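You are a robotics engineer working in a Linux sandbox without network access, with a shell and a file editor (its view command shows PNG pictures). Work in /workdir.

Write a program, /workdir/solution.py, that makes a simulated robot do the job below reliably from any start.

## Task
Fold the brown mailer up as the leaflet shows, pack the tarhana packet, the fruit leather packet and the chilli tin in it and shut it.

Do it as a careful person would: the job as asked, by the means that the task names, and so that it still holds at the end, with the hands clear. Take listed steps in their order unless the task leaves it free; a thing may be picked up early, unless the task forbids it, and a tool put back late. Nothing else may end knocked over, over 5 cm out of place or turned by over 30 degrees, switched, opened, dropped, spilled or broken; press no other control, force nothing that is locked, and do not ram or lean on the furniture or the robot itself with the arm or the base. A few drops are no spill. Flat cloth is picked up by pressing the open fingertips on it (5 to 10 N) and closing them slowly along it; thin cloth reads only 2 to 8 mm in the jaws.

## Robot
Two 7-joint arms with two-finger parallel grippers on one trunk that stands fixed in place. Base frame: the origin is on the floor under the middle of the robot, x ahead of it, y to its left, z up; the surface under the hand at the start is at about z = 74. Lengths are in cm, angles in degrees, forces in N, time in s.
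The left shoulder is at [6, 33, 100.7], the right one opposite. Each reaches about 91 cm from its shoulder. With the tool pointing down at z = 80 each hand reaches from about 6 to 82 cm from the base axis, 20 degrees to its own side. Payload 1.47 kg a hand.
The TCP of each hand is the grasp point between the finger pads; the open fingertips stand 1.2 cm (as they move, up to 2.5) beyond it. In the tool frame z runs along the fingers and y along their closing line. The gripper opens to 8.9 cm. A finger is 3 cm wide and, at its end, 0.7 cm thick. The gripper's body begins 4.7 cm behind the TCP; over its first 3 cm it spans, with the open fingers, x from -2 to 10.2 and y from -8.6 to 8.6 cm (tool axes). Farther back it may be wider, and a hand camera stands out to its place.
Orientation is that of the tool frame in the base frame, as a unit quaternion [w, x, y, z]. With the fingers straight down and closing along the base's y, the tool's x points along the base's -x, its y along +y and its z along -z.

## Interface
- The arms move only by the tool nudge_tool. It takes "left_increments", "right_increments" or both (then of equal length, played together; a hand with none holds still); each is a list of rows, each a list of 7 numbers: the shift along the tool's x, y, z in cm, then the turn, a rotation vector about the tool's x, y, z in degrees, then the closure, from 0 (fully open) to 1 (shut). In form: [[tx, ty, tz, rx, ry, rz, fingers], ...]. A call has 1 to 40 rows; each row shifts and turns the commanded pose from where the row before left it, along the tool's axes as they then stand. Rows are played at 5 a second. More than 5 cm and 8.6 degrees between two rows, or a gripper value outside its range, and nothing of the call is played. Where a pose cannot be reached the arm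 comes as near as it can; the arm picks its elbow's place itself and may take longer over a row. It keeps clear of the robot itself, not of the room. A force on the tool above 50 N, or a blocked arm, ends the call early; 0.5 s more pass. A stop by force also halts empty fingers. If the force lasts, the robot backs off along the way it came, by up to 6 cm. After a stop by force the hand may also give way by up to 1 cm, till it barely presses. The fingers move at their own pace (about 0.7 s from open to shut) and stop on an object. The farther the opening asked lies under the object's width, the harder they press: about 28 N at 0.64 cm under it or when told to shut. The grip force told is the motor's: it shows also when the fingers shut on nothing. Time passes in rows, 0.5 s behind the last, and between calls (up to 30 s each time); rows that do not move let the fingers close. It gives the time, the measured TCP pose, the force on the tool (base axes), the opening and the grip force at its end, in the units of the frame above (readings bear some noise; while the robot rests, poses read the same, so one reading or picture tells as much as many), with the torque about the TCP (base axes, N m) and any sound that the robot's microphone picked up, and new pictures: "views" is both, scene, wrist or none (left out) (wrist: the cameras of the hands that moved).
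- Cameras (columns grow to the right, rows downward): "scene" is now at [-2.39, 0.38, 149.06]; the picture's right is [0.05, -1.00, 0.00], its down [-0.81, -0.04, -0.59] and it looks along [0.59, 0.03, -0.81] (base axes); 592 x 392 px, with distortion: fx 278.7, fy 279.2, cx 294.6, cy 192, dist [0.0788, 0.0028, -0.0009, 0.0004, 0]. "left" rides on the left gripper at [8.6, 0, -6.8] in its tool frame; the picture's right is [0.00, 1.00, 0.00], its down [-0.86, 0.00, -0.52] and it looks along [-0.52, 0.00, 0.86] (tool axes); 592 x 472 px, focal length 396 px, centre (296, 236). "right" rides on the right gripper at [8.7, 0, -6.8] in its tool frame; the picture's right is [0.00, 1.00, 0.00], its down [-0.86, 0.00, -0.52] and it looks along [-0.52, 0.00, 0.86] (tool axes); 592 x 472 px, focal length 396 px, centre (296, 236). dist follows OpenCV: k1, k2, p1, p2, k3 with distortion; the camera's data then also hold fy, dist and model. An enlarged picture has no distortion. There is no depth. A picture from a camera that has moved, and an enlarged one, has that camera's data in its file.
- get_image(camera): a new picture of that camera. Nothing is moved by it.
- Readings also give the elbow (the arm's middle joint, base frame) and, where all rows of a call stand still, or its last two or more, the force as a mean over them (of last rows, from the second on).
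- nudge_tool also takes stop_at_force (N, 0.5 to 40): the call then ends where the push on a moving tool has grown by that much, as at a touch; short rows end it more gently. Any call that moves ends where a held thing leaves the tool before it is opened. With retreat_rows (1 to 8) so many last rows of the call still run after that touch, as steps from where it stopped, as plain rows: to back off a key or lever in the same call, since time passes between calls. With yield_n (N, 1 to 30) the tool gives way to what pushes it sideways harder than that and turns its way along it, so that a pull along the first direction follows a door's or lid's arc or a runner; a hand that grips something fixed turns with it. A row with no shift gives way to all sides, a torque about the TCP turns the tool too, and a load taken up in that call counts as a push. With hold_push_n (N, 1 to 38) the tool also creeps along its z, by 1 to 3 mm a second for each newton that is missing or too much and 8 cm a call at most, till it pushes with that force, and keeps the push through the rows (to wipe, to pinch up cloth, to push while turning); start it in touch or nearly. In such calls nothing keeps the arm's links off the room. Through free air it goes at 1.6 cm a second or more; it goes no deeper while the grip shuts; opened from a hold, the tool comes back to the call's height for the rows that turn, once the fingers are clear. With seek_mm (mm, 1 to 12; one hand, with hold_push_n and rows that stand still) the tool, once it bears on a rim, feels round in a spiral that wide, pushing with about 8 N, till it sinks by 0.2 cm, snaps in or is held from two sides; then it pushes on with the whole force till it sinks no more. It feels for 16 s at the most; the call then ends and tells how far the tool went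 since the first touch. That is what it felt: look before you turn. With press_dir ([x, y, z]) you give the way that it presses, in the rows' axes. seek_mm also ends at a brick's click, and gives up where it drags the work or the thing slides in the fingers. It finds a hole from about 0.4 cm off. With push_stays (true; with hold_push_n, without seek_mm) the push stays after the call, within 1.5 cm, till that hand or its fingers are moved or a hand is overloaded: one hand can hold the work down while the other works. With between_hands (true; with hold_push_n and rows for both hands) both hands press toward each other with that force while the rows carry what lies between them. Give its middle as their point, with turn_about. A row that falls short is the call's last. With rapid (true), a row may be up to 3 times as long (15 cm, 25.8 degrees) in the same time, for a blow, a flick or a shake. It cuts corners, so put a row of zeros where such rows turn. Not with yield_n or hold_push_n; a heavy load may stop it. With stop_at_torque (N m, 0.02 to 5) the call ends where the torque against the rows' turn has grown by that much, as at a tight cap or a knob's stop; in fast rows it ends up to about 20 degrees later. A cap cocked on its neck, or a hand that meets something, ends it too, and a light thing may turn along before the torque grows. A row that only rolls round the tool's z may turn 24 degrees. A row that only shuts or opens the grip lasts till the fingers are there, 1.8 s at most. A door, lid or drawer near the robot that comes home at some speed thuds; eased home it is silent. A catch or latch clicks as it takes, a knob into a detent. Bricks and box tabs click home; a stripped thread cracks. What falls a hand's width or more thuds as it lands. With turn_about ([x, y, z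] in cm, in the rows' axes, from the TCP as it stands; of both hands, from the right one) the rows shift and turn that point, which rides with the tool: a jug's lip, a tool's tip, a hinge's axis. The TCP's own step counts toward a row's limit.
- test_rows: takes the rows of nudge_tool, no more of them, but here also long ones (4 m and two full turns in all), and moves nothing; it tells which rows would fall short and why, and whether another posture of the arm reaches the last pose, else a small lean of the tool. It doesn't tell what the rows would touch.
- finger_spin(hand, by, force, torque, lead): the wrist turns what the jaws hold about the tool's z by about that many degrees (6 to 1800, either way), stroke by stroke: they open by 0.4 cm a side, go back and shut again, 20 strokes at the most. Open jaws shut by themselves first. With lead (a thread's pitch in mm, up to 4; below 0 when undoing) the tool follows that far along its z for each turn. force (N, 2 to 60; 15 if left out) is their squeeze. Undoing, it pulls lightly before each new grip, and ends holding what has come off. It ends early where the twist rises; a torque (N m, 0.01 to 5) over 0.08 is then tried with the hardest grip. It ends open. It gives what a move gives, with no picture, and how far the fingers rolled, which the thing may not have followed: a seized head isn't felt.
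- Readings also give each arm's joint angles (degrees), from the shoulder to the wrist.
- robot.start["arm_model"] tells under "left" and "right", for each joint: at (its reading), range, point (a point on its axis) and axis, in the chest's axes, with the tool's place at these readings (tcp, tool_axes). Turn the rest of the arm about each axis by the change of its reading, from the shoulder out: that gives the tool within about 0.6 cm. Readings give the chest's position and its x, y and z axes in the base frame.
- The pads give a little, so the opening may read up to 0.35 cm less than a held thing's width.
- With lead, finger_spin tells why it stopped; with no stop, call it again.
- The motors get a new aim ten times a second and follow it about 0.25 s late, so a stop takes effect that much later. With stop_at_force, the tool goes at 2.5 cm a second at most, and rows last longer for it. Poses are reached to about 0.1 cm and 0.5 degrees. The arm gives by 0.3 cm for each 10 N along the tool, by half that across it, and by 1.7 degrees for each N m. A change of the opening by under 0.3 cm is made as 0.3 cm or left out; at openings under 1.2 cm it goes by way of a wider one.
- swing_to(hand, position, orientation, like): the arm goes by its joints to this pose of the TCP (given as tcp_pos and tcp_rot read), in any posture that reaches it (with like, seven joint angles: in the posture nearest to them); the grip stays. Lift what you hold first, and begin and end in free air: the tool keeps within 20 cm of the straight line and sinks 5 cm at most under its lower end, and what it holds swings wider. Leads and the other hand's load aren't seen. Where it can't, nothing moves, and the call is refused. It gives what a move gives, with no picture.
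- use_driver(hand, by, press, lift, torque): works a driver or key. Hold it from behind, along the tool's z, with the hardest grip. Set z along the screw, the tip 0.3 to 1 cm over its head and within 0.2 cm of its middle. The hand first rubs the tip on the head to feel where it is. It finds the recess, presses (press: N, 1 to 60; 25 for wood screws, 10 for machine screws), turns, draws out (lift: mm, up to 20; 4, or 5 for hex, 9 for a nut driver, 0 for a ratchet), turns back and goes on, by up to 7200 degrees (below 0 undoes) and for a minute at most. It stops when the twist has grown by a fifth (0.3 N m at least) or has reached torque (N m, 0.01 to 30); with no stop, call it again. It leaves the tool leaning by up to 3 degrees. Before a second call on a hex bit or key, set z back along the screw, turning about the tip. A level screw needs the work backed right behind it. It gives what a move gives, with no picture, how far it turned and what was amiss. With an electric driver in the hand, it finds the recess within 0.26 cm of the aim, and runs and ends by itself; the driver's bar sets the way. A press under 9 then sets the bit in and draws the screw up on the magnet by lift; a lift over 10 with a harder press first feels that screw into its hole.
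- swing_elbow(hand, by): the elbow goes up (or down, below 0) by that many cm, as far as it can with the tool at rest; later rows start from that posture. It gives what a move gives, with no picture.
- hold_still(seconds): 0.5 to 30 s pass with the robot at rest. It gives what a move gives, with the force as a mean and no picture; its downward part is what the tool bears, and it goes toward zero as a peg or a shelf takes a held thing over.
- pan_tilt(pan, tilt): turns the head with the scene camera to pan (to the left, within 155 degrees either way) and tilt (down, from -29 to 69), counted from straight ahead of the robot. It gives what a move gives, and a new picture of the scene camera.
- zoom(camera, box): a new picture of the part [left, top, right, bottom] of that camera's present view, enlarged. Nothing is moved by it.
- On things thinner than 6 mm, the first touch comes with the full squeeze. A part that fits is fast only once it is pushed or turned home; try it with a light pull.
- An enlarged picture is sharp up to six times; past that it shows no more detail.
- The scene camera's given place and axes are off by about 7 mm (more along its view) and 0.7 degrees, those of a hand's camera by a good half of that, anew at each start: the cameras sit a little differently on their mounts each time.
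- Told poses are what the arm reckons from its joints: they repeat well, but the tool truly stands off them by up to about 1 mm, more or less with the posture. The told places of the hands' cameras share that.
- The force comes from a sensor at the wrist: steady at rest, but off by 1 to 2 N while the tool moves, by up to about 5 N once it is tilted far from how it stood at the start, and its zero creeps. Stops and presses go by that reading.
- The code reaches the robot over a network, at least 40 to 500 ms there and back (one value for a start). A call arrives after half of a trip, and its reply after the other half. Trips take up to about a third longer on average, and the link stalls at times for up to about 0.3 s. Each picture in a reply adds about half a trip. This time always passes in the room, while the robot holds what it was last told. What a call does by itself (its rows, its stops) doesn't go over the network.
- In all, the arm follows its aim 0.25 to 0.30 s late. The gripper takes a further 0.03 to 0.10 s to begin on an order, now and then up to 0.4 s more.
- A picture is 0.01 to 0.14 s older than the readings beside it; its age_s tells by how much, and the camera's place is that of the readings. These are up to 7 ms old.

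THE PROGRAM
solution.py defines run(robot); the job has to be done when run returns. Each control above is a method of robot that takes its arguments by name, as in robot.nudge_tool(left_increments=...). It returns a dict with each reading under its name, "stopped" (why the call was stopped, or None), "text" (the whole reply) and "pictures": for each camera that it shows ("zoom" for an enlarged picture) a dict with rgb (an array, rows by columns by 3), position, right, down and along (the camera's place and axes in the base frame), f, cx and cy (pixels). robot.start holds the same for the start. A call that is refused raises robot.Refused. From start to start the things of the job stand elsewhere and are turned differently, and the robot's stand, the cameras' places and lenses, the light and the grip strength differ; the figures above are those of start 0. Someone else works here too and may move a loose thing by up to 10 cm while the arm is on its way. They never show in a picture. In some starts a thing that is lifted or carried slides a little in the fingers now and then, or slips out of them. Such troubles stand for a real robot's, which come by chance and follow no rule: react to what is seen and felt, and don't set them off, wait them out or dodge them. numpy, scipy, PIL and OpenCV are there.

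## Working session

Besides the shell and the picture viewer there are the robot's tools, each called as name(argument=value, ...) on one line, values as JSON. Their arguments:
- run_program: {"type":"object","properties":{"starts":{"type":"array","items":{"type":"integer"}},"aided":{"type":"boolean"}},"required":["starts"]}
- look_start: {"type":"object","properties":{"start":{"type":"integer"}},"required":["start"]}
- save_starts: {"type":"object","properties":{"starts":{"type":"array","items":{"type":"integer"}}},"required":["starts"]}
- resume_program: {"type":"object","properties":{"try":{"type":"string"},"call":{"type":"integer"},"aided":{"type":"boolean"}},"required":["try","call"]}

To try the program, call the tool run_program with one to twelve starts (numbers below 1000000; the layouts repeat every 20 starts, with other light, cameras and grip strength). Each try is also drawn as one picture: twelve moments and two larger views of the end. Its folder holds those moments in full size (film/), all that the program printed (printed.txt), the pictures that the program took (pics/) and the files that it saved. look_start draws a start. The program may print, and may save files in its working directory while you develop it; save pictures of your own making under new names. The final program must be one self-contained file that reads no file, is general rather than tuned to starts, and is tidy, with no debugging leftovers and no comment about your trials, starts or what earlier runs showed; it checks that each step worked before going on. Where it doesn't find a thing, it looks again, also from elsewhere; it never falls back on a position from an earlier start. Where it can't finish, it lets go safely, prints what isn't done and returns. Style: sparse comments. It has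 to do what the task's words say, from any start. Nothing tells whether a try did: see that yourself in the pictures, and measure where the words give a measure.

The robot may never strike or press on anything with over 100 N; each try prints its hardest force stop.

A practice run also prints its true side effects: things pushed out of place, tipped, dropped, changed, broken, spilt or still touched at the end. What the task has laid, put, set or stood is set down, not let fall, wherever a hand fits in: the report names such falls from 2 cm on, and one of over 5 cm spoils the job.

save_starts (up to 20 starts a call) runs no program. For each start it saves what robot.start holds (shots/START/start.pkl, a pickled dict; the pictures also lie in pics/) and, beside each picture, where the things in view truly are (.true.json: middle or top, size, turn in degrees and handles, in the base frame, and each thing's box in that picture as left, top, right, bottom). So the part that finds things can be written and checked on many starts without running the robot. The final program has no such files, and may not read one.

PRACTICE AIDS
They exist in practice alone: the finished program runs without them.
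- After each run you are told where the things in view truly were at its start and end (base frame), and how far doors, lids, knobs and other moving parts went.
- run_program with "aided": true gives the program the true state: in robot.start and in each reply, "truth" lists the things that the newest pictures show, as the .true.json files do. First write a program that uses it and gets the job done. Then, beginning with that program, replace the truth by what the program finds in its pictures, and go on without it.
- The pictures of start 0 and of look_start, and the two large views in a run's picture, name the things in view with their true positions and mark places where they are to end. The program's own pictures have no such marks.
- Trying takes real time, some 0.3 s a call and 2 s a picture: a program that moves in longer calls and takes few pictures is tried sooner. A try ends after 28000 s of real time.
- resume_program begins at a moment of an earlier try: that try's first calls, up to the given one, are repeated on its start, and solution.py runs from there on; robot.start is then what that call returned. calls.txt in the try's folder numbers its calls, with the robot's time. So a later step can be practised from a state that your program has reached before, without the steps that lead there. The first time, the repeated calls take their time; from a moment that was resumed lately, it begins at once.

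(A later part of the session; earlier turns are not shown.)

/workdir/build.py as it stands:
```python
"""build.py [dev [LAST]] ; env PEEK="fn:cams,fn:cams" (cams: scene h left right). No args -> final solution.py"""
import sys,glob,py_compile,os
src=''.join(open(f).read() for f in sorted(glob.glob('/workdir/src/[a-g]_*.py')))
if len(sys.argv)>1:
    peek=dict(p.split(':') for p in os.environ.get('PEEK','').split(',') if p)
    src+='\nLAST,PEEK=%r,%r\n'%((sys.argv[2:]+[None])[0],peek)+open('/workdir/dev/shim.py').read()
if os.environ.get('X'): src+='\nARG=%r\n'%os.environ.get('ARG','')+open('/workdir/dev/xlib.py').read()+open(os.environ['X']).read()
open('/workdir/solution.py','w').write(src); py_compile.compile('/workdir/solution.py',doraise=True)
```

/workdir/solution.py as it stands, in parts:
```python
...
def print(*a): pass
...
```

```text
truly, parts that move: brown mailer left back ear turns from 90 (shut) to 0 (open) degrees: 0 at the start, -58.4 to 149.1 on the way, 89.5 at the end; brown mailer left inner wall turns from 90 (shut) to 0 (open) degrees: 0 at the start, 0 to 108.5 on the way, 90.9 at the end; brown mailer left wall top turns from 90 (shut) to 0 (open) degrees: 0 at the start, 0 to 99.4 on the way, 88.4 at the end; brown mailer left lid wing turns from 90 (shut) to 0 (open) degrees: 0 at the start, -1.2 to 158.6 on the way, 92.5 at the end; brown mailer left outer wall turns from 90 (shut) to 0 (open) degrees: 0 at the start, -0.1 to 90.5 on the way, 89.5 at the end; brown mailer left front ear turns from 90 (shut) to 0 (open) degrees: -0 at the start, -1.2 to 150.5 on the way, 89.5 at the end; brown mailer back wall turns from 90 (shut) to 0 (open) degrees: -0 at the start, -0 to 156.4 on the way, 91.2 at the end; brown mailer lid turns from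 90 (shut) to 0 (open) degrees: -0 at the start, -36.9 to 91 on the way, 91 at the end
[395 803s] FAILED pack chilli tin Stuck('the chilli tin slipped out of the fingers') fetch:1411/check_load:865
[560 1093s] END check_wings

start 412: the program ran to its end; ended at 1121 s after 458 calls; force stops 0; side effects: none; picture: runs/084_start412/film.png
truly, at the start (base frame, cm): brown mailer middle [56.4, -12.8, 74.1], turned -153.0 degrees; tarhana packet middle [69.7, 14.5, 75.4], turned -177.0 degrees; brown mailer inside top [56.5, -13.2, 74.3], turned -153.0 degrees; fruit leather packet middle [52.9, 24.4, 75.0], turned -66.0 degrees; chilli tin middle [49.7, -45.9, 75.5], turned -147.0 degrees; brown mailer left front ear middle [62.7, 0.4, 74.1], turned to -0.0 degrees (shut 90.0, open 0.0); brown mailer right inner wall middle [40.2, -21.2, 74.1], turned to 0.0 degrees (shut 90.0, open 0.0); brown mailer right wall top middle [42.9, -19.8, 74.1], turned to 0.0 degrees (shut 90.0, open 0.0); brown mailer right outer wall middle [45.6, -18.4, 74.1], turned to 0.0 degrees (shut 90.0, open 0.0); brown mailer right back ear middle [50.0, -26.0, 74.1], turned to 0.0 degrees (shut 90.0, open 0.0); brown mailer left inner wall middle [72.5, -4.4, 74.1], turned to 0.0 degrees (shut 90.0, open 0.0); brown mailer front wall middle [52.3, -4.9, 74.1], turned to 0.0 degrees (shut 90.0, open 0.0); brown mailer left wall top middle [69.8, -5.8, 74.1], turned to 0.0 degrees (shut 90.0, open 0.0); brown mailer right front ear middle [41.9, -10.4, 74.1], turned to -0.0 degrees (shut 90.0, open 0.0); brown mailer left outer wall middle [67.1, -7.2, 74.1], turned to 0.0 degrees (shut 90.0, open 0.0); brown mailer right lid wing middle [55.5, -33.3, 74.1],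 turned to 0.0 degrees (shut 90.0, open 0.0)
truly, at the end (base frame, cm): brown mailer middle [46.3, 0.4, 74.1], turned -91.0 degrees; fruit leather packet middle [47.1, 2.6, 78.1], turned 179.0 degrees; brown mailer right wall top middle [46.2, -8.7, 79.7], turned to 87.2 degrees (shut 90.0, open 0.0); brown mailer right outer wall middle [46.2, -9.0, 76.9], turned to 89.5 degrees (shut 90.0, open 0.0); brown mailer right lid wing middle [46.1, -7.8, 77.4], turned to 91.5 degrees (shut 90.0, open 0.0); brown mailer right inner wall middle [46.2, -8.3, 77.0], turned to 92.1 degrees (shut 90.0, open 0.0); brown mailer right front ear middle [42.7, -8.6, 76.8], turned to 89.5 degrees (shut 90.0, open 0.0); brown mailer left wall top middle [46.5, 9.4, 79.7], turned to 88.0 degrees (shut 90.0, open 0.0); brown mailer lid middle [46.4, 0.4, 79.4], turned to 90.9 degrees (shut 90.0, open 0.0); brown mailer left outer wall middle [46.5, 9.7, 76.9], turned to 89.5 degrees (shut 90.0, open 0.0); brown mailer left front ear middle [43.0, 9.4, 76.8], turned to 89.5 degrees (shut 90.0, open 0.0); brown mailer left lid wing middle [46.4, 8.5, 77.4], turned to 91.4 degrees (shut 90.0, open 0.0); brown mailer left inner wall middle [46.5, 9.0, 77.0], turned to 91.2 degrees (shut 90.0, open 0.0); brown mailer back wall middle [52.4, 0.3, 76.9], turned to 91.3 degrees (shut 90.0, open 0.0); brown mailer tuck flap middle [40.4, 0.5, 76.8], turned to 88.6 degrees (shut 90.0, open 0.0); brown mailer front wall middle [40.1, 0.5, 76.9], turned to 89.1 degrees (shut 90.0, open 0.0)
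truly, parts that move: brown mailer left front ear turns from 90 (shut) to 0 (open) degrees: -0 at the start, -5.9 to 153.6 on the way, 89.5 at the end; brown mailer right inner wall turns from 90 (shut) to 0 (open) degrees: 0 at the start, 0 to 109.2 on the way, 92.1 at the end; brown mailer right wall top turns from 90 (shut) to 0 (open) degrees: 0 at the start, 0 to 99.2 on the way, 87.2 at the end; brown mailer right outer wall turns from 90 (shut) to 0 (open) degrees: 0 at the start, 0 to 90.4 on the way, 89.5 at the end; brown mailer right back ear turns from 90 (shut) to 0 (open) degrees: 0 at the start, -62.6 to 151.7 on the way, 89.5 at the end; brown mailer left inner wall turns from 90 (shut) to 0 (open) degrees: 0 at the start, 0 to 108.6 on the way, 91.2 at the end; brown mailer front wall turns from 90 (shut) to 0 (open) degrees: 0 at the start, 0 to 137.5 on the way, 89.1 at the end; brown mailer left wall top turns from 90 (shut) to 0 (open) degrees: 0 at the start, 0 to 99.4 on the way, 88 at the end
[458 1117s] END check_wings

start 413: the program ran to its end; ended at 896 s after 459 calls; force stops 0; side effects: none; picture: runs/084_start413/film.png
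truly, at the start (base frame, cm): brown mailer middle [43.0, 0.0, 74.1], turned -96.0 degrees; tarhana packet middle [67.3, 30.7, 75.4], turned 168.0 degrees; brown mailer inside top [43.4, 0.0, 74.3], turned -96.0 degrees; fruit leather packet middle [69.2, 19.2, 75.0], turned 148.0 degrees; chilli tin middle [49.0, -33.4, 75.5], turned -129.0 degrees; brown mailer left inner wall middle [44.8, 18.2, 74.1], turned to 0.0 degrees (shut 90.0, open 0.0); brown mailer left wall top middle [44.5, 15.2, 74.1], turned to 0.0 degrees (shut 90.0, open 0.0); brown mailer left outer wall middle [44.2, 12.1, 74.1], turned to 0.0 degrees (shut 90.0, open 0.0); brown mailer right wall top middle [41.5, -15.1, 74.1], turned to 0.0 degrees (shut 90.0, open 0.0); brown mailer right outer wall middle [41.8, -12.0, 74.1], turned to 0.0 degrees (shut 90.0, open 0.0); brown mailer left back ear middle [52.9, 10.8, 74.1], turned to 0.0 degrees (shut 90.0, open 0.0); brown mailer right inner wall middle [41.2, -18.1, 74.1], turned to 0.0 degrees (shut 90.0, open 0.0); brown mailer right back ear middle [50.6, -12.5, 74.1], turned to 0.0 degrees (shut 90.0, open 0.0); brown mailer left front ear middle [35.5, 12.6, 74.1], turned to -0.0 degrees (shut 90.0, open 0.0); brown mailer right front ear middle [33.1, -10.7, 74.1], turned to -0.0 degrees (shut 90.0, open 0.0); brown mailer left lid wing middle [61.8, 8.4, 74.1], turned to 0.0 degrees (shut 90.0, open 0.0)
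truly, at the end (base frame, cm): brown mailer middle [43.3, 0.5, 74.1], turned -94.0 degrees; fruit leather packet middle [44.4, 2.6, 78.1], turned -4.0 degrees; brown mailer right wall top middle [42.7, -8.5, 79.7], turned to 89.6 degrees (shut 90.0, open 0.0); brown mailer right outer wall middle [42.7, -8.8, 76.9], turned to 89.5 degrees (shut 90.0, open 0.0); brown mailer right lid wing middle [42.7, -7.6, 77.4], turned to 92.1 degrees (shut 90.0, open 0.0); brown mailer right inner wall middle [42.7, -8.1, 77.0], turned to 89.6 degrees (shut 90.0, open 0.0); brown mailer right front ear middle [39.2, -8.2, 76.8], turned to 89.5 degrees (shut 90.0, open 0.0); brown mailer left wall top middle [44.0, 9.5, 79.6], turned to 90.6 degrees (shut 90.0, open 0.0); brown mailer lid middle [43.4, 0.5, 79.4], turned to 91.0 degrees (shut 90.0, open 0.0); brown mailer left front ear middle [40.5, 9.7, 76.8], turned to 89.5 degrees (shut 90.0, open 0.0); brown mailer left outer wall middle [44.0, 9.8, 76.9], turned to 89.5 degrees (shut 90.0, open 0.0); brown mailer left lid wing middle [43.9, 8.7, 77.4], turned to 89.1 degrees (shut 90.0, open 0.0); brown mailer left inner wall middle [43.9, 9.1, 76.9], turned to 88.7 degrees (shut 90.0, open 0.0); brown mailer back wall middle [49.4, 0.1, 76.9], turned to 91.2 degrees (shut 90.0, open 0.0); brown mailer tuck flap middle [37.4, 0.9, 76.8], turned to 88.6 degrees (shut 90.0, open 0.0); brown mailer front wall middle [37.1, 0.9, 76.9], turned to 89.2 degrees (shut 90.0, open 0.0)
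truly, parts that move: brown mailer left inner wall turns from 90 (shut) to 0 (open) degrees: 0 at the start, 0 to 107.4 on the way, 88.7 at the end; brown mailer left wall top turns from 90 (shut) to 0 (open) degrees: 0 at the start, 0 to 99.4 on the way, 90.6 at the end; brown mailer left outer wall turns from 90 (shut) to 0 (open) degrees: 0 at the start, -0.1 to 90.5 on the way, 89.5 at the end; brown mailer right wall top turns from 90 (shut) to 0 (open) degrees: 0 at the start, 0 to 98.7 on the way, 89.6 at the end; brown mailer right outer wall turns from 90 (shut) to 0 (open) degrees: 0 at the start, 0 to 90.4 on the way, 89.5 at the end; brown mailer left back ear turns from 90 (shut) to 0 (open) degrees: 0 at the start, -66.9 to 151.9 on the way, 89.5 at the end; brown mailer right inner wall turns from 90 (shut) to 0 (open) degrees: 0 at the start, 0 to 107.7 on the way, 89.6 at the end; brown mailer right back ear turns from 90 (shut) to 0 (open) degrees: 0 at the start, -66.9 to 151.8 on the way, 89.5 at the end
[345 690s] FAILED pack fruit leather packet Stuck('the fruit leather packet slipped out of the fingers') fetch:1411/check_load:865
[459 895s] END check_wings

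start 414: the program ran to its end; ended at 1043 s after 482 calls; force stops 0; side effects: none; picture: runs/084_start414/film.png
truly, at the start (base frame, cm): brown mailer middle [60.4, 1.2, 74.1], turned 161.0 degrees; tarhana packet middle [55.1, 24.9, 75.4], turned 122.0 degrees; brown mailer inside top [60.3, 0.8, 74.3], turned 161.0 degrees; fruit leather packet middle [68.7, 33.1, 75.0], turned -47.0 degrees; chilli tin middle [59.9, -37.8, 75.5], turned 49.0 degrees; brown mailer right lid wing middle [45.0, -12.4, 74.1], turned to 0.0 degrees (shut 90.0, open 0.0); brown mailer tuck flap middle [52.0, -23.4, 74.1], turned to -0.0 degrees (shut 90.0, open 0.0); brown mailer lid middle [54.7, -15.5, 74.1], turned to -0.0 degrees (shut 90.0, open 0.0); brown mailer right back ear middle [46.5, -3.3, 74.1], turned to 0.0 degrees (shut 90.0, open 0.0); brown mailer right front ear middle [52.1, 13.3, 74.1], turned to -0.0 degrees (shut 90.0, open 0.0); brown mailer back wall middle [57.5, -7.2, 74.1], turned to -0.0 degrees (shut 90.0, open 0.0); brown mailer right inner wall middle [43.2, 7.1, 74.1], turned to 0.0 degrees (shut 90.0, open 0.0); brown mailer right wall top middle [46.0, 6.1, 74.1], turned to 0.0 degrees (shut 90.0, open 0.0); brown mailer left lid wing middle [64.4, -19.0, 74.1], turned to 0.0 degrees (shut 90.0, open 0.0); brown mailer right outer wall middle [49.0, 5.1, 74.1], turned to 0.0 degrees (shut 90.0, open 0.0); brown mailer front wall middle [63.3, 9.6, 74.1], turned to 0.0 degrees (shut 90.0, open 0.0)
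truly, at the end (base frame, cm): brown mailer middle [46.0, -0.1, 74.1], turned -90.0 degrees; fruit leather packet middle [46.7, 2.3, 78.1], turned -180.0 degrees; brown mailer right wall top middle [46.0, -9.1, 79.7], turned to 87.4 degrees (shut 90.0, open 0.0); brown mailer right outer wall middle [46.0, -9.4, 76.9], turned to 89.5 degrees (shut 90.0, open 0.0); brown mailer right lid wing middle [45.9, -8.2, 77.4], turned to 92.3 degrees (shut 90.0, open 0.0); brown mailer right inner wall middle [46.0, -8.7, 77.0], turned to 91.8 degrees (shut 90.0, open 0.0); brown mailer right front ear middle [42.5, -9.1, 76.8], turned to 89.5 degrees (shut 90.0, open 0.0); brown mailer left wall top middle [46.0, 8.9, 79.7], turned to 88.8 degrees (shut 90.0, open 0.0); brown mailer lid middle [46.0, -0.1, 79.4], turned to 91.0 degrees (shut 90.0, open 0.0); brown mailer left outer wall middle [46.0, 9.3, 76.9], turned to 89.5 degrees (shut 90.0, open 0.0); brown mailer left front ear middle [42.5, 8.9, 76.8], turned to 89.5 degrees (shut 90.0, open 0.0); brown mailer left lid wing middle [45.9, 8.0, 77.4], turned to 92.8 degrees (shut 90.0, open 0.0); brown mailer left inner wall middle [46.0, 8.6, 77.0], turned to 90.4 degrees (shut 90.0, open 0.0); brown mailer back wall middle [52.1, -0.1, 76.9], turned to 91.2 degrees (shut 90.0, open 0.0); brown mailer tuck flap middle [40.1, -0.1, 76.8], turned to 88.5 degrees (shut 90.0, open 0.0); brown mailer front wall middle [39.8, -0.1, 76.9], turned to 89.2 degrees (shut 90.0, open 0.0)
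truly, parts that move: brown mailer right lid wing turns from 90 (shut) to 0 (open) degrees: 0 at the start, 0 to 157.1 on the way, 92.3 at the end; brown mailer tuck flap turns from 90 (shut) to 0 (open) degrees: -0 at the start, -1.1 to 108.9 on the way, 88.5 at the end; brown mailer lid turns from 90 (shut) to 0 (open) degrees: -0 at the start, -38 to 91 on the way, 91 at the end; brown mailer right back ear turns from 90 (shut) to 0 (open) degrees: 0 at the start, -63.2 to 147.6 on the way, 89.5 at the end; brown mailer right front ear turns from 90 (shut) to 0 (open) degrees: -0 at the start, -8.5 to 153.8 on the way, 89.5 at the end; brown mailer back wall turns from 90 (shut) to 0 (open) degrees: -0 at the start, -0 to 157.6 on the way, 91.2 at the end; brown mailer right inner wall turns from 90 (shut) to 0 (open) degrees: 0 at the start, 0 to 109.2 on the way, 91.8 at the end; brown mailer right wall top turns from 90 (shut) to 0 (open) degrees: 0 at the start, 0 to 99.3 on the way, 87.4 at the end
[482 1041s] END check_wings

start 415: the program ran to its end; ended at 1240 s after 530 calls; force stops 0; side effects: none; picture: runs/084_start415/film.png
truly, at the start (base frame, cm): brown mailer middle [70.0, 8.2, 74.1], turned 113.0 degrees; tarhana packet middle [70.6, 31.7, 75.4], turned 161.0 degrees; brown mailer inside top [69.7, 8.0, 74.3], turned 113.0 degrees; fruit leather packet middle [52.2, 22.5, 75.0], turned 52.0 degrees; chilli tin middle [61.2, -33.7, 75.5], turned -119.0 degrees; brown mailer tuck flap middle [46.0, -1.8, 74.1], turned to -0.0 degrees (shut 90.0, open 0.0); brown mailer left lid wing middle [57.6, -8.1, 74.1], turned to 0.0 degrees (shut 90.0, open 0.0); brown mailer right lid wing middle [49.7, 10.7, 74.1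], turned to 0.0 degrees (shut 90.0, open 0.0); brown mailer lid middle [53.8, 1.4, 74.1], turned to -0.0 degrees (shut 90.0, open 0.0); brown mailer right back ear middle [57.4, 15.6, 74.1], turned to 0.0 degrees (shut 90.0, open 0.0); brown mailer left back ear middle [66.5, -6.0, 74.1], turned to 0.0 degrees (shut 90.0, open 0.0); brown mailer right inner wall middle [63.0, 25.0, 74.1], turned to 0.0 degrees (shut 90.0, open 0.0); brown mailer right wall top middle [64.2, 22.2, 74.1], turned to 0.0 degrees (shut 90.0, open 0.0); brown mailer back wall middle [61.8, 4.7, 74.1], turned to -0.0 degrees (shut 90.0, open 0.0); brown mailer right outer wall middle [65.4, 19.4, 74.1], turned to 0.0 degrees (shut 90.0, open 0.0); brown mailer left outer wall middle [74.7, -3.0, 74.1], turned to 0.0 degrees (shut 90.0, open 0.0)
truly, at the end (base frame, cm): brown mailer middle [46.2, -0.1, 74.1], turned -93.0 degrees; fruit leather packet middle [47.2, 2.3, 78.1], turned 177.0 degrees; brown mailer right wall top middle [45.7, -9.1, 79.7], turned to 88.9 degrees (shut 90.0, open 0.0); brown mailer right outer wall middle [45.7, -9.4, 76.9], turned to 89.5 degrees (shut 90.0, open 0.0); brown mailer right lid wing middle [45.7, -8.2, 77.4], turned to 93.9 degrees (shut 90.0, open 0.0); brown mailer right inner wall middle [45.8, -8.7, 77.0], turned to 90.4 degrees (shut 90.0, open 0.0); brown mailer right front ear middle [42.3, -8.9, 76.8], turned to 89.5 degrees (shut 90.0, open 0.0); brown mailer left wall top middle [46.6, 8.9, 79.7], turned to 85.0 degrees (shut 90.0, open 0.0); brown mailer lid middle [46.2, -0.1, 79.4], turned to 91.0 degrees (shut 90.0, open 0.0); brown mailer left front ear middle [43.1, 9.1, 76.8], turned to 89.5 degrees (shut 90.0, open 0.0);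 brown mailer left outer wall middle [46.6, 9.2, 76.9], turned to 89.5 degrees (shut 90.0, open 0.0); brown mailer left lid wing middle [46.5, 8.1, 77.4], turned to 90.4 degrees (shut 90.0, open 0.0); brown mailer left inner wall middle [46.5, 8.5, 77.0], turned to 94.2 degrees (shut 90.0, open 0.0); brown mailer back wall middle [52.2, -0.4, 76.9], turned to 91.2 degrees (shut 90.0, open 0.0); brown mailer tuck flap middle [40.3, 0.2, 76.8], turned to 88.5 degrees (shut 90.0, open 0.0); brown mailer front wall middle [40.0, 0.2, 76.9], turned to 89.3 degrees (shut 90.0, open 0.0)
truly, parts that move: brown mailer tuck flap turns from 90 (shut) to 0 (open) degrees: -0 at the start, -0.8 to 108.5 on the way, 88.5 at the end; brown mailer left lid wing turns from 90 (shut) to 0 (open) degrees: 0 at the start, 0 to 154.1 on the way, 90.4 at the end; brown mailer right lid wing turns from 90 (shut) to 0 (open) degrees: 0 at the start, 0 to 160.4 on the way, 93.9 at the end; brown mailer lid turns from 90 (shut) to 0 (open) degrees: -0 at the start, -36.8 to 91.1 on the way, 91 at the end; brown mailer right back ear turns from 90 (shut) to 0 (open) degrees: 0 at the start, -64.7 to 153.9 on the way, 89.5 at the end; brown mailer left back ear turns from 90 (shut) to 0 (open) degrees: 0 at the start, -64.7 to 149.6 on the way, 89.5 at the end; brown mailer right inner wall turns from 90 (shut) to 0 (open) degrees: 0 at the start, 0 to 109 on the way, 90.4 at the end; brown mailer right wall top turns from 90 (shut) to 0 (open) degrees: 0 at the start, 0 to 98.6 on the way, 88.9 at the end
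[187 414s] FAILED raise_back Stuck('the card is not between the fingers') check_pinch:1071
[530 1236s] END check_wings

start 416: the program ran to its end; ended at 1001 s after 490 calls; force stops 0; side effects: none; picture: runs/084_start416/film.png
truly, at the start (base frame, cm): brown mailer middle [63.0, -11.8, 74.1], turned 59.0 degrees; tarhana packet middle [51.4, 18.2, 75.4], turned 99.0 degrees; brown mailer inside top [62.6, -11.6, 74.3], turned 59.0 degrees; fruit leather packet middle [68.6, 22.6, 75.0], turned 139.0 degrees; chilli tin middle [64.0, -38.2, 75.5], turned -82.0 degrees; brown mailer left back ear middle [49.5, -17.4, 74.1], turned to 0.0 degrees (shut 90.0, open 0.0); brown mailer left lid wing middle [42.5, -11.5, 74.1], turned to 0.0 degrees (shut 90.0, open 0.0); brown mailer right lid wing middle [52.9, 6.1, 74.1], turned to 0.0 degrees (shut 90.0, open 0.0); brown mailer tuck flap middle [40.6, 1.5, 74.1], turned to -0.0 degrees (shut 90.0, open 0.0); brown mailer left inner wall middle [53.7, -27.5, 74.1], turned to 0.0 degrees (shut 90.0, open 0.0); brown mailer left wall top middle [55.3, -24.9, 74.1], turned to 0.0 degrees (shut 90.0, open 0.0); brown mailer left outer wall middle [56.8, -22.2, 74.1], turned to 0.0 degrees (shut 90.0, open 0.0); brown mailer lid middle [47.8, -2.8, 74.1], turned to -0.0 degrees (shut 90.0, open 0.0); brown mailer right back ear middle [61.4, 2.8, 74.1], turned to 0.0 degrees (shut 90.0, open 0.0); brown mailer back wall middle [55.3, -7.2, 74.1], turned to -0.0 degrees (shut 90.0, open 0.0); brown mailer left front ear middle [64.6, -26.3, 74.1], turned to -0.0 degrees (shut 90.0, open 0.0)
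truly, at the end (base frame, cm): brown mailer middle [51.0, 0.0, 74.1], turned -91.0 degrees; fruit leather packet middle [51.8, 2.5, 78.1], turned -1.0 degrees; brown mailer right wall top middle [50.9, -9.0, 79.7], turned to 88.9 degrees (shut 90.0, open 0.0); brown mailer right outer wall middle [50.9, -9.4, 76.9], turned to 89.5 degrees (shut 90.0, open 0.0); brown mailer right lid wing middle [50.9, -8.2, 77.4], turned to 89.6 degrees (shut 90.0, open 0.0); brown mailer right inner wall middle [50.9, -8.7, 77.0], turned to 90.3 degrees (shut 90.0, open 0.0); brown mailer right front ear middle [47.4, -9.0, 76.8], turned to 89.5 degrees (shut 90.0, open 0.0); brown mailer left wall top middle [51.1, 9.0, 79.7], turned to 88.0 degrees (shut 90.0, open 0.0); brown mailer lid middle [51.0, 0.0, 79.4], turned to 90.9 degrees (shut 90.0, open 0.0); brown mailer left outer wall middle [51.1, 9.3, 76.9], turned to 89.5 degrees (shut 90.0, open 0.0); brown mailer left front ear middle [47.6, 9.0, 76.8], turned to 89.5 degrees (shut 90.0, open 0.0); brown mailer left lid wing middle [51.0, 8.2, 77.4], turned to 90.2 degrees (shut 90.0, open 0.0); brown mailer left inner wall middle [51.1, 8.6, 77.0], turned to 91.3 degrees (shut 90.0, open 0.0); brown mailer back wall middle [57.1, -0.1, 76.9], turned to 91.3 degrees (shut 90.0, open 0.0); brown mailer tuck flap middle [45.1, 0.0, 76.8], turned to 88.7 degrees (shut 90.0, open 0.0); brown mailer front wall middle [44.8, 0.0, 76.9], turned to 89.1 degrees (shut 90.0, open 0.0)
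truly, parts that move: brown mailer left back ear turns from 90 (shut) to 0 (open) degrees: 0 at the start, -65 to 148.1 on the way, 89.5 at the end; brown mailer left lid wing turns from 90 (shut) to 0 (open) degrees: 0 at the start, -0.1 to 154.7 on the way, 90.2 at the end; brown mailer right lid wing turns from 90 (shut) to 0 (open) degrees: 0 at the start, 0 to 155 on the way, 89.6 at the end; brown mailer tuck flap turns from 90 (shut) to 0 (open) degrees: -0 at the start, -0.6 to 108.2 on the way, 88.7 at the end; brown mailer left inner wall turns from 90 (shut) to 0 (open) degrees: 0 at the start, 0 to 108.2 on the way, 91.3 at the end; brown mailer left wall top turns from 90 (shut) to 0 (open) degrees: 0 at the start, 0 to 98.7 on the way, 88 at the end; brown mailer left outer wall turns from 90 (shut) to 0 (open) degrees: 0 at the start, -0.1 to 90.5 on the way, 89.5 at the end; brown mailer lid turns from 90 (shut) to 0 (open) degrees: -0 at the start, -37.3 to 90.9 on the way, 90.9 at the end
[490 999s] END check_wings

start 417: the program ran to its end; ended at 950 s after 440 calls; force stops 0; side effects: none; picture: runs/084_start417/film.png
truly, at the start (base frame, cm): brown mailer middle [48.2, -0.2, 74.1], turned -83.0 degrees; tarhana packet middle [72.9, 29.4, 75.4], turned 54.0 degrees; brown mailer inside top [48.6, -0.2, 74.3], turned -83.0 degrees; fruit leather packet middle [57.0, 27.2, 75.0], turned -46.0 degrees; chilli tin middle [43.9, -41.4, 75.5], turned -164.0 degrees; brown mailer left inner wall middle [45.9, 17.9, 74.1], turned to 0.0 degrees (shut 90.0, open 0.0); brown mailer left wall top middle [46.3, 14.9, 74.1], turned to 0.0 degrees (shut 90.0, open 0.0); brown mailer right front ear middle [41.0, -12.9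, 74.1], turned to -0.0 degrees (shut 90.0, open 0.0); brown mailer left outer wall middle [46.7, 11.8, 74.1], turned to 0.0 degrees (shut 90.0, open 0.0); brown mailer right wall top middle [50.1, -15.3, 74.1], turned to 0.0 degrees (shut 90.0, open 0.0); brown mailer right inner wall middle [50.5, -18.3, 74.1], turned to 0.0 degrees (shut 90.0, open 0.0); brown mailer left front ear middle [38.0, 10.3, 74.1], turned to -0.0 degrees (shut 90.0, open 0.0); brown mailer right outer wall middle [49.7, -12.2, 74.1], turned to 0.0 degrees (shut 90.0, open 0.0); brown mailer left back ear middle [55.5, 12.5, 74.1], turned to 0.0 degrees (shut 90.0, open 0.0); brown mailer front wall middle [39.4, -1.3, 74.1], turned to 0.0 degrees (shut 90.0, open 0.0); brown mailer right back ear middle [58.4, -10.7, 74.1], turned to 0.0 degrees (shut 90.0, open 0.0)
truly, at the end (base frame, cm): brown mailer middle [43.3, 0.0, 74.1], turned -90.0 degrees; fruit leather packet middle [44.1, 2.2, 78.1], turned -179.0 degrees; brown mailer right wall top middle [43.4, -9.0, 79.7], turned to 87.8 degrees (shut 90.0, open 0.0); brown mailer right outer wall middle [43.4, -9.4, 76.9], turned to 89.5 degrees (shut 90.0, open 0.0); brown mailer right lid wing middle [43.3, -8.1, 77.4], turned to 92.2 degrees (shut 90.0, open 0.0); brown mailer right inner wall middle [43.4, -8.6, 77.0], turned to 91.5 degrees (shut 90.0, open 0.0); brown mailer right front ear middle [39.9, -9.0, 76.8], turned to 89.5 degrees (shut 90.0, open 0.0); brown mailer left wall top middle [43.3, 9.0, 79.7], turned to 90.4 degrees (shut 90.0, open 0.0); brown mailer lid middle [43.4, 0.0, 79.4], turned to 91.0 degrees (shut 90.0, open 0.0); brown mailer left outer wall middle [43.3, 9.3, 76.9], turned to 89.5 degrees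 (shut 90.0, open 0.0); brown mailer left front ear middle [39.8, 9.0, 76.8], turned to 89.5 degrees (shut 90.0, open 0.0); brown mailer left lid wing middle [43.2, 8.1, 77.4], turned to 92.1 degrees (shut 90.0, open 0.0); brown mailer left inner wall middle [43.3, 8.6, 76.9], turned to 88.9 degrees (shut 90.0, open 0.0); brown mailer back wall middle [49.4, 0.0, 76.9], turned to 91.2 degrees (shut 90.0, open 0.0); brown mailer tuck flap middle [37.4, 0.0, 76.8], turned to 88.5 degrees (shut 90.0, open 0.0); brown mailer front wall middle [37.1, 0.0, 76.9], turned to 89.2 degrees (shut 90.0, open 0.0)
truly, parts that move: brown mailer left inner wall turns from 90 (shut) to 0 (open) degrees: 0 at the start, 0 to 107.9 on the way, 88.9 at the end; brown mailer left wall top turns from 90 (shut) to 0 (open) degrees: 0 at the start, 0 to 98.6 on the way, 90.4 at the end; brown mailer right front ear turns from 90 (shut) to 0 (open) degrees: -0 at the start, -10.3 to 155.8 on the way, 89.5 at the end; brown mailer left outer wall turns from 90 (shut) to 0 (open) degrees: 0 at the start, -0.2 to 90.5 on the way, 89.5 at the end; brown mailer right wall top turns from 90 (shut) to 0 (open) degrees: 0 at the start, 0 to 98.5 on the way, 87.8 at the end; brown mailer right inner wall turns from 90 (shut) to 0 (open) degrees: 0 at the start, 0 to 109.6 on the way, 91.5 at the end; brown mailer left front ear turns from 90 (shut) to 0 (open) degrees: -0 at the start, -10.3 to 150 on the way, 89.5 at the end; brown mailer right outer wall turns from 90 (shut) to 0 (open) degrees: 0 at the start, 0 to 90.5 on the way, 89.5 at the end
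[306 684s] FAILED pack tarhana packet Stuck('the tarhana packet slipped out of the fingers') fetch:1411/check_load:865
[440 947s] END check_wings

start 419: the program ran to its end; ended at 930 s after 472 calls; force stops 0; side effects: none; picture: runs/084_start419/film.png
truly, at the start (base frame, cm): brown mailer middle [53.3, 0.2, 74.1], turned 34.0 degrees; tarhana packet middle [59.9, 32.0, 75.4], turned -116.0 degrees; brown mailer inside top [53.1, 0.6, 74.3], turned 34.0 degrees; fruit leather packet middle [77.6, 25.7, 75.0], turned -45.0 degrees; chilli tin middle [56.9, -26.4, 75.5], turned -65.0 degrees; brown mailer left outer wall middle [43.3, -6.6, 74.1], turned to 0.0 degrees (shut 90.0, open 0.0); brown mailer left wall top middle [40.8, -8.4, 74.1], turned to 0.0 degrees (shut 90.0, open 0.0); brown mailer left front ear middle [48.6, -13.6, 74.1], turned to -0.0 degrees (shut 90.0, open 0.0); brown mailer left inner wall middle [38.3, -10.1, 74.1], turned to 0.0 degrees (shut 90.0, open 0.0); brown mailer left back ear middle [38.7, 0.8, 74.1], turned to 0.0 degrees (shut 90.0, open 0.0); brown mailer front wall middle [58.3, -7.1, 74.1], turned to 0.0 degrees (shut 90.0, open 0.0); brown mailer back wall middle [48.3, 7.6, 74.1], turned to -0.0 degrees (shut 90.0, open 0.0); brown mailer tuck flap middle [38.6, 21.7, 74.1], turned to 0.0 degrees (shut 90.0, open 0.0); brown mailer left lid wing middle [34.8, 9.1, 74.1], turned to 0.0 degrees (shut 90.0, open 0.0); brown mailer lid middle [43.3, 14.8, 74.1], turned to -0.0 degrees (shut 90.0, open 0.0); brown mailer right lid wing middle [51.6, 20.7, 74.1], turned to 0.0 degrees (shut 90.0, open 0.0)
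truly, at the end (base frame, cm): brown mailer middle [46.1, 0.4, 74.1], turned -90.0 degrees; fruit leather packet middle [46.8, 2.6, 78.1], turned 180.0 degrees; brown mailer right wall top middle [46.1, -8.7, 79.7], turned to 86.8 degrees (shut 90.0, open 0.0); brown mailer right outer wall middle [46.1, -9.0, 76.9], turned to 89.5 degrees (shut 90.0, open 0.0); brown mailer right lid wing middle [46.1, -7.9, 77.4], turned to 89.3 degrees (shut 90.0, open 0.0); brown mailer right inner wall middle [46.1, -8.3, 77.0], turned to 92.5 degrees (shut 90.0, open 0.0); brown mailer right front ear middle [42.6, -8.6, 76.8], turned to 89.5 degrees (shut 90.0, open 0.0); brown mailer left wall top middle [46.1, 9.4, 79.7], turned to 88.2 degrees (shut 90.0, open 0.0); brown mailer lid middle [46.2, 0.4, 79.4], turned to 91.0 degrees (shut 90.0, open 0.0); brown mailer left outer wall middle [46.1, 9.7, 76.9], turned to 89.5 degrees (shut 90.0, open 0.0); brown mailer left front ear middle [42.7, 9.4, 76.8], turned to 89.5 degrees (shut 90.0, open 0.0); brown mailer left lid wing middle [46.1, 8.5, 77.4], turned to 92.1 degrees (shut 90.0, open 0.0); brown mailer left inner wall middle [46.1, 9.0, 77.0], turned to 91.0 degrees (shut 90.0, open 0.0); brown mailer back wall middle [52.2, 0.4, 76.9], turned to 91.2 degrees (shut 90.0, open 0.0); brown mailer tuck flap middle [40.2, 0.4, 76.8], turned to 88.6 degrees (shut 90.0, open 0.0); brown mailer front wall middle [39.9, 0.4, 76.9], turned to 89.2 degrees (shut 90.0, open 0.0)
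truly, parts that move: brown mailer left outer wall turns from 90 (shut) to 0 (open) degrees: 0 at the start, -0.1 to 90.5 on the way, 89.5 at the end; brown mailer left wall top turns from 90 (shut) to 0 (open) degrees: 0 at the start, 0 to 98.5 on the way, 88.2 at the end; brown mailer left front ear turns from 90 (shut) to 0 (open) degrees: -0 at the start, -7.4 to 151.8 on the way, 89.5 at the end; brown mailer left inner wall turns from 90 (shut) to 0 (open) degrees: 0 at the start, 0 to 107.7 on the way, 91 at the end; brown mailer left back ear turns from 90 (shut) to 0 (open) degrees: 0 at the start, -64.2 to 151.1 on the way, 89.5 at the end; brown mailer front wall turns from 90 (shut) to 0 (open) degrees: 0 at the start, 0 to 138.2 on the way, 89.2 at the end; brown mailer back wall turns from 90 (shut) to 0 (open) degrees: -0 at the start, -0 to 157.9 on the way, 91.2 at the end; brown mailer tuck flap turns from 90 (shut) to 0 (open) degrees: 0 at the start, -0.2 to 108.5 on the way, 88.6 at the end
[472 928s] END check_wings
```

```bash
cd /workdir && python3 build.py && cmp solution.py sol_v5.py && echo same; wc -l solution.py; python3 -c "import ast;ast.parse(open('solution.py').read());print('ok')"; grep -n "open(\|pickle\|truth\|savez\|imwrite" solution.py | head
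```

```text
same
1635 solution.py
ok
```

run_program(starts=[500,501,502,503,504,505,506,507,510,518,508,509])

```text
start 500: the program ran to its end; ended at 1034 s after 478 calls; force stops 1, the hardest at 50 N; side effects: none; picture: runs/085_start500/film.png
truly, at the start (base frame, cm): brown mailer middle [53.0, 5.2, 74.1], turned -136.0 degrees; tarhana packet middle [58.4, 33.3, 75.4], turned -119.0 degrees; brown mailer inside top [53.3, 4.9, 74.3], turned -136.0 degrees; fruit leather packet middle [46.6, 35.0, 75.0], turned 70.0 degrees; chilli tin middle [54.5, -32.4, 75.5], turned 66.0 degrees; brown mailer right inner wall middle [39.8, -7.4, 74.1], turned to 0.0 degrees (shut 90.0, open 0.0); brown mailer right wall top middle [42.0, -5.3, 74.1], turned to 0.0 degrees (shut 90.0, open 0.0); brown mailer front wall middle [46.9, 11.6, 74.1], turned to 0.0 degrees (shut 90.0, open 0.0); brown mailer right outer wall middle [44.2, -3.2, 74.1], turned to 0.0 degrees (shut 90.0, open 0.0); brown mailer left front ear middle [55.4, 19.6, 74.1], turned to -0.0 degrees (shut 90.0, open 0.0); brown mailer right front ear middle [38.5, 3.5, 74.1], turned to -0.0 degrees (shut 90.0, open 0.0); brown mailer right back ear middle [50.5, -9.3, 74.1], turned to 0.0 degrees (shut 90.0, open 0.0); brown mailer left outer wall middle [61.8, 13.5, 74.1], turned to 0.0 degrees (shut 90.0, open 0.0); brown mailer right lid wing middle [57.9, -14.8, 74.1], turned to 0.0 degrees (shut 90.0, open 0.0); brown mailer back wall middle [59.1, -1.3, 74.1], turned to -0.0 degrees (shut 90.0, open 0.0); brown mailer left wall top middle [64.0, 15.6, 74.1], turned to 0.0 degrees (shut 90.0, open 0.0)
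truly, at the end (base frame, cm): brown mailer middle [43.8, 0.0, 74.1], turned -91.0 degrees; fruit leather packet middle [44.7, 2.2, 78.1], turned 179.0 degrees; brown mailer right wall top middle [43.6, -9.1, 79.7], turned to 88.1 degrees (shut 90.0, open 0.0); brown mailer right outer wall middle [43.6, -9.4, 76.9], turned to 89.5 degrees (shut 90.0, open 0.0); brown mailer right lid wing middle [43.6, -8.2, 77.4], turned to 91.6 degrees (shut 90.0, open 0.0); brown mailer right inner wall middle [43.6, -8.7, 77.0], turned to 91.2 degrees (shut 90.0, open 0.0); brown mailer right front ear middle [40.2, -9.0, 76.8], turned to 89.5 degrees (shut 90.0, open 0.0); brown mailer left wall top middle [44.0, 9.0, 79.7], turned to 88.9 degrees (shut 90.0, open 0.0); brown mailer lid middle [43.8, 0.0, 79.4], turned to 90.9 degrees (shut 90.0, open 0.0); brown mailer left outer wall middle [44.0, 9.3, 76.9], turned to 89.5 degrees (shut 90.0, open 0.0); brown mailer left front ear middle [40.5, 9.0, 76.8], turned to 89.5 degrees (shut 90.0, open 0.0); brown mailer left lid wing middle [43.9, 8.2, 77.4], turned to 89.9 degrees (shut 90.0, open 0.0); brown mailer left inner wall middle [44.0, 8.6, 77.0], turned to 90.4 degrees (shut 90.0, open 0.0); brown mailer back wall middle [49.9, -0.2, 76.9], turned to 91.3 degrees (shut 90.0, open 0.0); brown mailer tuck flap middle [37.9, 0.1, 76.8], turned to 88.7 degrees (shut 90.0, open 0.0); brown mailer front wall middle [37.6, 0.1, 76.9], turned to 89.1 degrees (shut 90.0, open 0.0)
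truly, parts that move: brown mailer right inner wall turns from 90 (shut) to 0 (open) degrees: 0 at the start, 0 to 109 on the way, 91.2 at the end; brown mailer right wall top turns from 90 (shut) to 0 (open) degrees: 0 at the start, 0 to 98.3 on the way, 88.1 at the end; brown mailer front wall turns from 90 (shut) to 0 (open) degrees: 0 at the start, 0 to 140 on the way, 89.1 at the end; brown mailer right outer wall turns from 90 (shut) to 0 (open) degrees: 0 at the start, 0 to 90.4 on the way, 89.5 at the end; brown mailer left front ear turns from 90 (shut) to 0 (open) degrees: -0 at the start, -11.2 to 152 on the way, 89.5 at the end; brown mailer right front ear turns from 90 (shut) to 0 (open) degrees: -0 at the start, -11.2 to 153.6 on the way, 89.5 at the end; brown mailer right back ear turns from 90 (shut) to 0 (open) degrees: 0 at the start, -65 to 151 on the way, 89.5 at the end; brown mailer left outer wall turns from 90 (shut) to 0 (open) degrees: 0 at the start, -0.1 to 90.5 on the way, 89.5 at the end
Trouble: the left hand stopped: stopped in row 3 (left hand): the force on the tool passed its limit at 50 N (the readings are from after the stop); the commanded pose is now the measured one
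The mailer is folded, packed and shut.

start 501: the program ran to its end; ended at 1090 s after 481 calls; force stops 0; side effects: none; picture: runs/085_start501/film.png
truly, at the start (base frame, cm): brown mailer middle [55.8, 4.8, 74.1], turned 165.0 degrees; tarhana packet middle [40.4, 22.8, 75.4], turned -77.0 degrees; brown mailer inside top [55.7, 4.4, 74.3], turned 165.0 degrees; fruit leather packet middle [73.9, 23.1, 75.0], turned 92.0 degrees; chilli tin middle [51.3, -44.1, 75.5], turned -65.0 degrees; brown mailer right front ear middle [46.8, 16.3, 74.1], turned to -0.0 degrees (shut 90.0, open 0.0); brown mailer front wall middle [58.2, 13.3, 74.1], turned to 0.0 degrees (shut 90.0, open 0.0); brown mailer right wall top middle [41.2, 8.8, 74.1], turned to 0.0 degrees (shut 90.0, open 0.0); brown mailer right outer wall middle [44.1, 8.0, 74.1], turned to 0.0 degrees (shut 90.0, open 0.0); brown mailer right inner wall middle [38.2, 9.6, 74.1], turned to 0.0 degrees (shut 90.0, open 0.0); brown mailer tuck flap middle [49.0, -20.3, 74.1], turned to -0.0 degrees (shut 90.0, open 0.0); brown mailer right lid wing middle [41.3, -9.7, 74.1], turned to 0.0 degrees (shut 90.0, open 0.0); brown mailer lid middle [51.2, -12.2, 74.1], turned to -0.0 degrees (shut 90.0, open 0.0); brown mailer right back ear middle [42.2, -0.6, 74.1], turned to 0.0 degrees (shut 90.0, open 0.0); brown mailer back wall middle [53.5, -3.8, 74.1], turned to -0.0 degrees (shut 90.0, open 0.0); brown mailer left lid wing middle [61.0, -15.1, 74.1], turned to 0.0 degrees (shut 90.0, open 0.0)
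truly, at the end (base frame, cm): brown mailer middle [43.1, 0.5, 74.1], turned -94.0 degrees; fruit leather packet middle [44.0, 2.6, 78.1], turned -4.0 degrees; brown mailer right wall top middle [42.4, -8.5, 79.7], turned to 88.1 degrees (shut 90.0, open 0.0); brown mailer right outer wall middle [42.3, -8.9, 76.9], turned to 89.5 degrees (shut 90.0, open 0.0); brown mailer right lid wing middle [42.4, -7.6, 77.4], turned to 92.1 degrees (shut 90.0, open 0.0); brown mailer right inner wall middle [42.4, -8.1, 77.0], turned to 91.2 degrees (shut 90.0, open 0.0); brown mailer right front ear middle [38.9, -8.2, 76.8], turned to 89.5 degrees (shut 90.0, open 0.0); brown mailer left wall top middle [43.8, 9.5, 79.6], turned to 91.6 degrees (shut 90.0, open 0.0); brown mailer lid middle [43.1, 0.5, 79.4], turned to 90.9 degrees (shut 90.0, open 0.0); brown mailer left front ear middle [40.3, 9.7, 76.8], turned to 89.5 degrees (shut 90.0, open 0.0); brown mailer left outer wall middle [43.8, 9.8, 76.9], turned to 89.5 degrees (shut 90.0, open 0.0); brown mailer left lid wing middle [43.6, 8.6, 77.4], turned to 92.0 degrees (shut 90.0, open 0.0); brown mailer left inner wall middle [43.7, 9.1, 76.9], turned to 87.7 degrees (shut 90.0, open 0.0); brown mailer back wall middle [49.1, 0.0, 76.9], turned to 91.3 degrees (shut 90.0, open 0.0); brown mailer tuck flap middle [37.2, 0.9, 76.8], turned to 88.7 degrees (shut 90.0, open 0.0); brown mailer front wall middle [36.9, 1.0, 76.9], turned to 89.1 degrees (shut 90.0, open 0.0)
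truly, parts that move: brown mailer right front ear turns from 90 (shut) to 0 (open) degrees: -0 at the start, -10.2 to 150.2 on the way, 89.5 at the end; brown mailer front wall turns from 90 (shut) to 0 (open) degrees: 0 at the start, 0 to 139.5 on the way, 89.1 at the end; brown mailer right wall top turns from 90 (shut) to 0 (open) degrees: 0 at the start, 0 to 98.7 on the way, 88.1 at the end; brown mailer right outer wall turns from 90 (shut) to 0 (open) degrees: 0 at the start, 0 to 90.4 on the way, 89.5 at the end; brown mailer right inner wall turns from 90 (shut) to 0 (open) degrees: 0 at the start, 0 to 108.2 on the way, 91.2 at the end; brown mailer tuck flap turns from 90 (shut) to 0 (open) degrees: -0 at the start, -0.3 to 108.7 on the way, 88.7 at the end; brown mailer right lid wing turns from 90 (shut) to 0 (open) degrees: 0 at the start, 0 to 157.6 on the way, 92.1 at the end; brown mailer lid turns from 90 (shut) to 0 (open) degrees: -0 at the start, -37.6 to 90.9 on the way, 90.9 at the end
The mailer is folded, packed and shut.

start 502: the program ran to its end; ended at 1054 s after 465 calls; force stops 0; side effects: none; picture: runs/085_start502/film.png
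truly, at the start (base frame, cm): brown mailer middle [56.3, -5.8, 74.1], turned -62.0 degrees; tarhana packet middle [49.9, 18.6, 75.4], turned -145.0 degrees; brown mailer inside top [56.7, -5.6, 74.3], turned -62.0 degrees; fruit leather packet middle [61.9, 20.9, 75.0], turned -110.0 degrees; chilli tin middle [56.2, -39.5, 75.5], turned 143.0 degrees; brown mailer left inner wall middle [47.7, 10.3, 74.1], turned to 0.0 degrees (shut 90.0, open 0.0); brown mailer left wall top middle [49.2, 7.6, 74.1], turned to 0.0 degrees (shut 90.0, open 0.0); brown mailer left outer wall middle [50.6, 4.9, 74.1], turned to 0.0 degrees (shut 90.0, open 0.0); brown mailer left front ear middle [43.1, 0.4, 74.1], turned to -0.0 degrees (shut 90.0, open 0.0); brown mailer left back ear middle [58.5, 8.7, 74.1], turned to 0.0 degrees (shut 90.0, open 0.0); brown mailer front wall middle [48.5, -10.0, 74.1], turned to 0.0 degrees (shut 90.0, open 0.0); brown mailer right front ear middle [54.1, -20.3, 74.1], turned to -0.0 degrees (shut 90.0, open 0.0); brown mailer left lid wing middle [67.2, 11.6, 74.1], turned to 0.0 degrees (shut 90.0, open 0.0); brown mailer right outer wall middle [62.0, -16.5, 74.1], turned to 0.0 degrees (shut 90.0, open 0.0); brown mailer back wall middle [64.2, -1.6, 74.1], turned to -0.0 degrees (shut 90.0, open 0.0); brown mailer right wall top middle [63.5, -19.2, 74.1], turned to 0.0 degrees (shut 90.0, open 0.0)
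truly, at the end (base frame, cm): brown mailer middle [45.9, 0.3, 74.1], turned -90.0 degrees; fruit leather packet middle [46.9, 2.6, 78.1], turned 0.0 degrees; brown mailer right wall top middle [45.9, -8.8, 79.7], turned to 87.1 degrees (shut 90.0, open 0.0); brown mailer right outer wall middle [45.9, -9.1, 76.9], turned to 89.5 degrees (shut 90.0, open 0.0); brown mailer right lid wing middle [45.8, -7.8, 77.4], turned to 93.4 degrees (shut 90.0, open 0.0); brown mailer right inner wall middle [45.9, -8.4, 77.0], turned to 92.1 degrees (shut 90.0, open 0.0); brown mailer right front ear middle [42.4, -8.7, 76.8], turned to 89.5 degrees (shut 90.0, open 0.0); brown mailer left wall top middle [45.9, 9.3, 79.7], turned to 87.9 degrees (shut 90.0, open 0.0); brown mailer lid middle [45.9, 0.3, 79.4], turned to 90.9 degrees (shut 90.0, open 0.0); brown mailer left outer wall middle [46.0, 9.6, 76.9], turned to 89.5 degrees (shut 90.0, open 0.0); brown mailer left front ear middle [42.5, 9.3, 76.8], turned to 89.5 degrees (shut 90.0, open 0.0); brown mailer left lid wing middle [45.9, 8.4, 77.4], turned to 90.6 degrees (shut 90.0, open 0.0); brown mailer left inner wall middle [45.9, 8.9, 77.0], turned to 91.3 degrees (shut 90.0, open 0.0); brown mailer back wall middle [52.0, 0.2, 76.9], turned to 91.3 degrees (shut 90.0, open 0.0); brown mailer tuck flap middle [40.0, 0.3, 76.8], turned to 88.6 degrees (shut 90.0, open 0.0); brown mailer front wall middle [39.7, 0.3, 76.9], turned to 89.1 degrees (shut 90.0, open 0.0)
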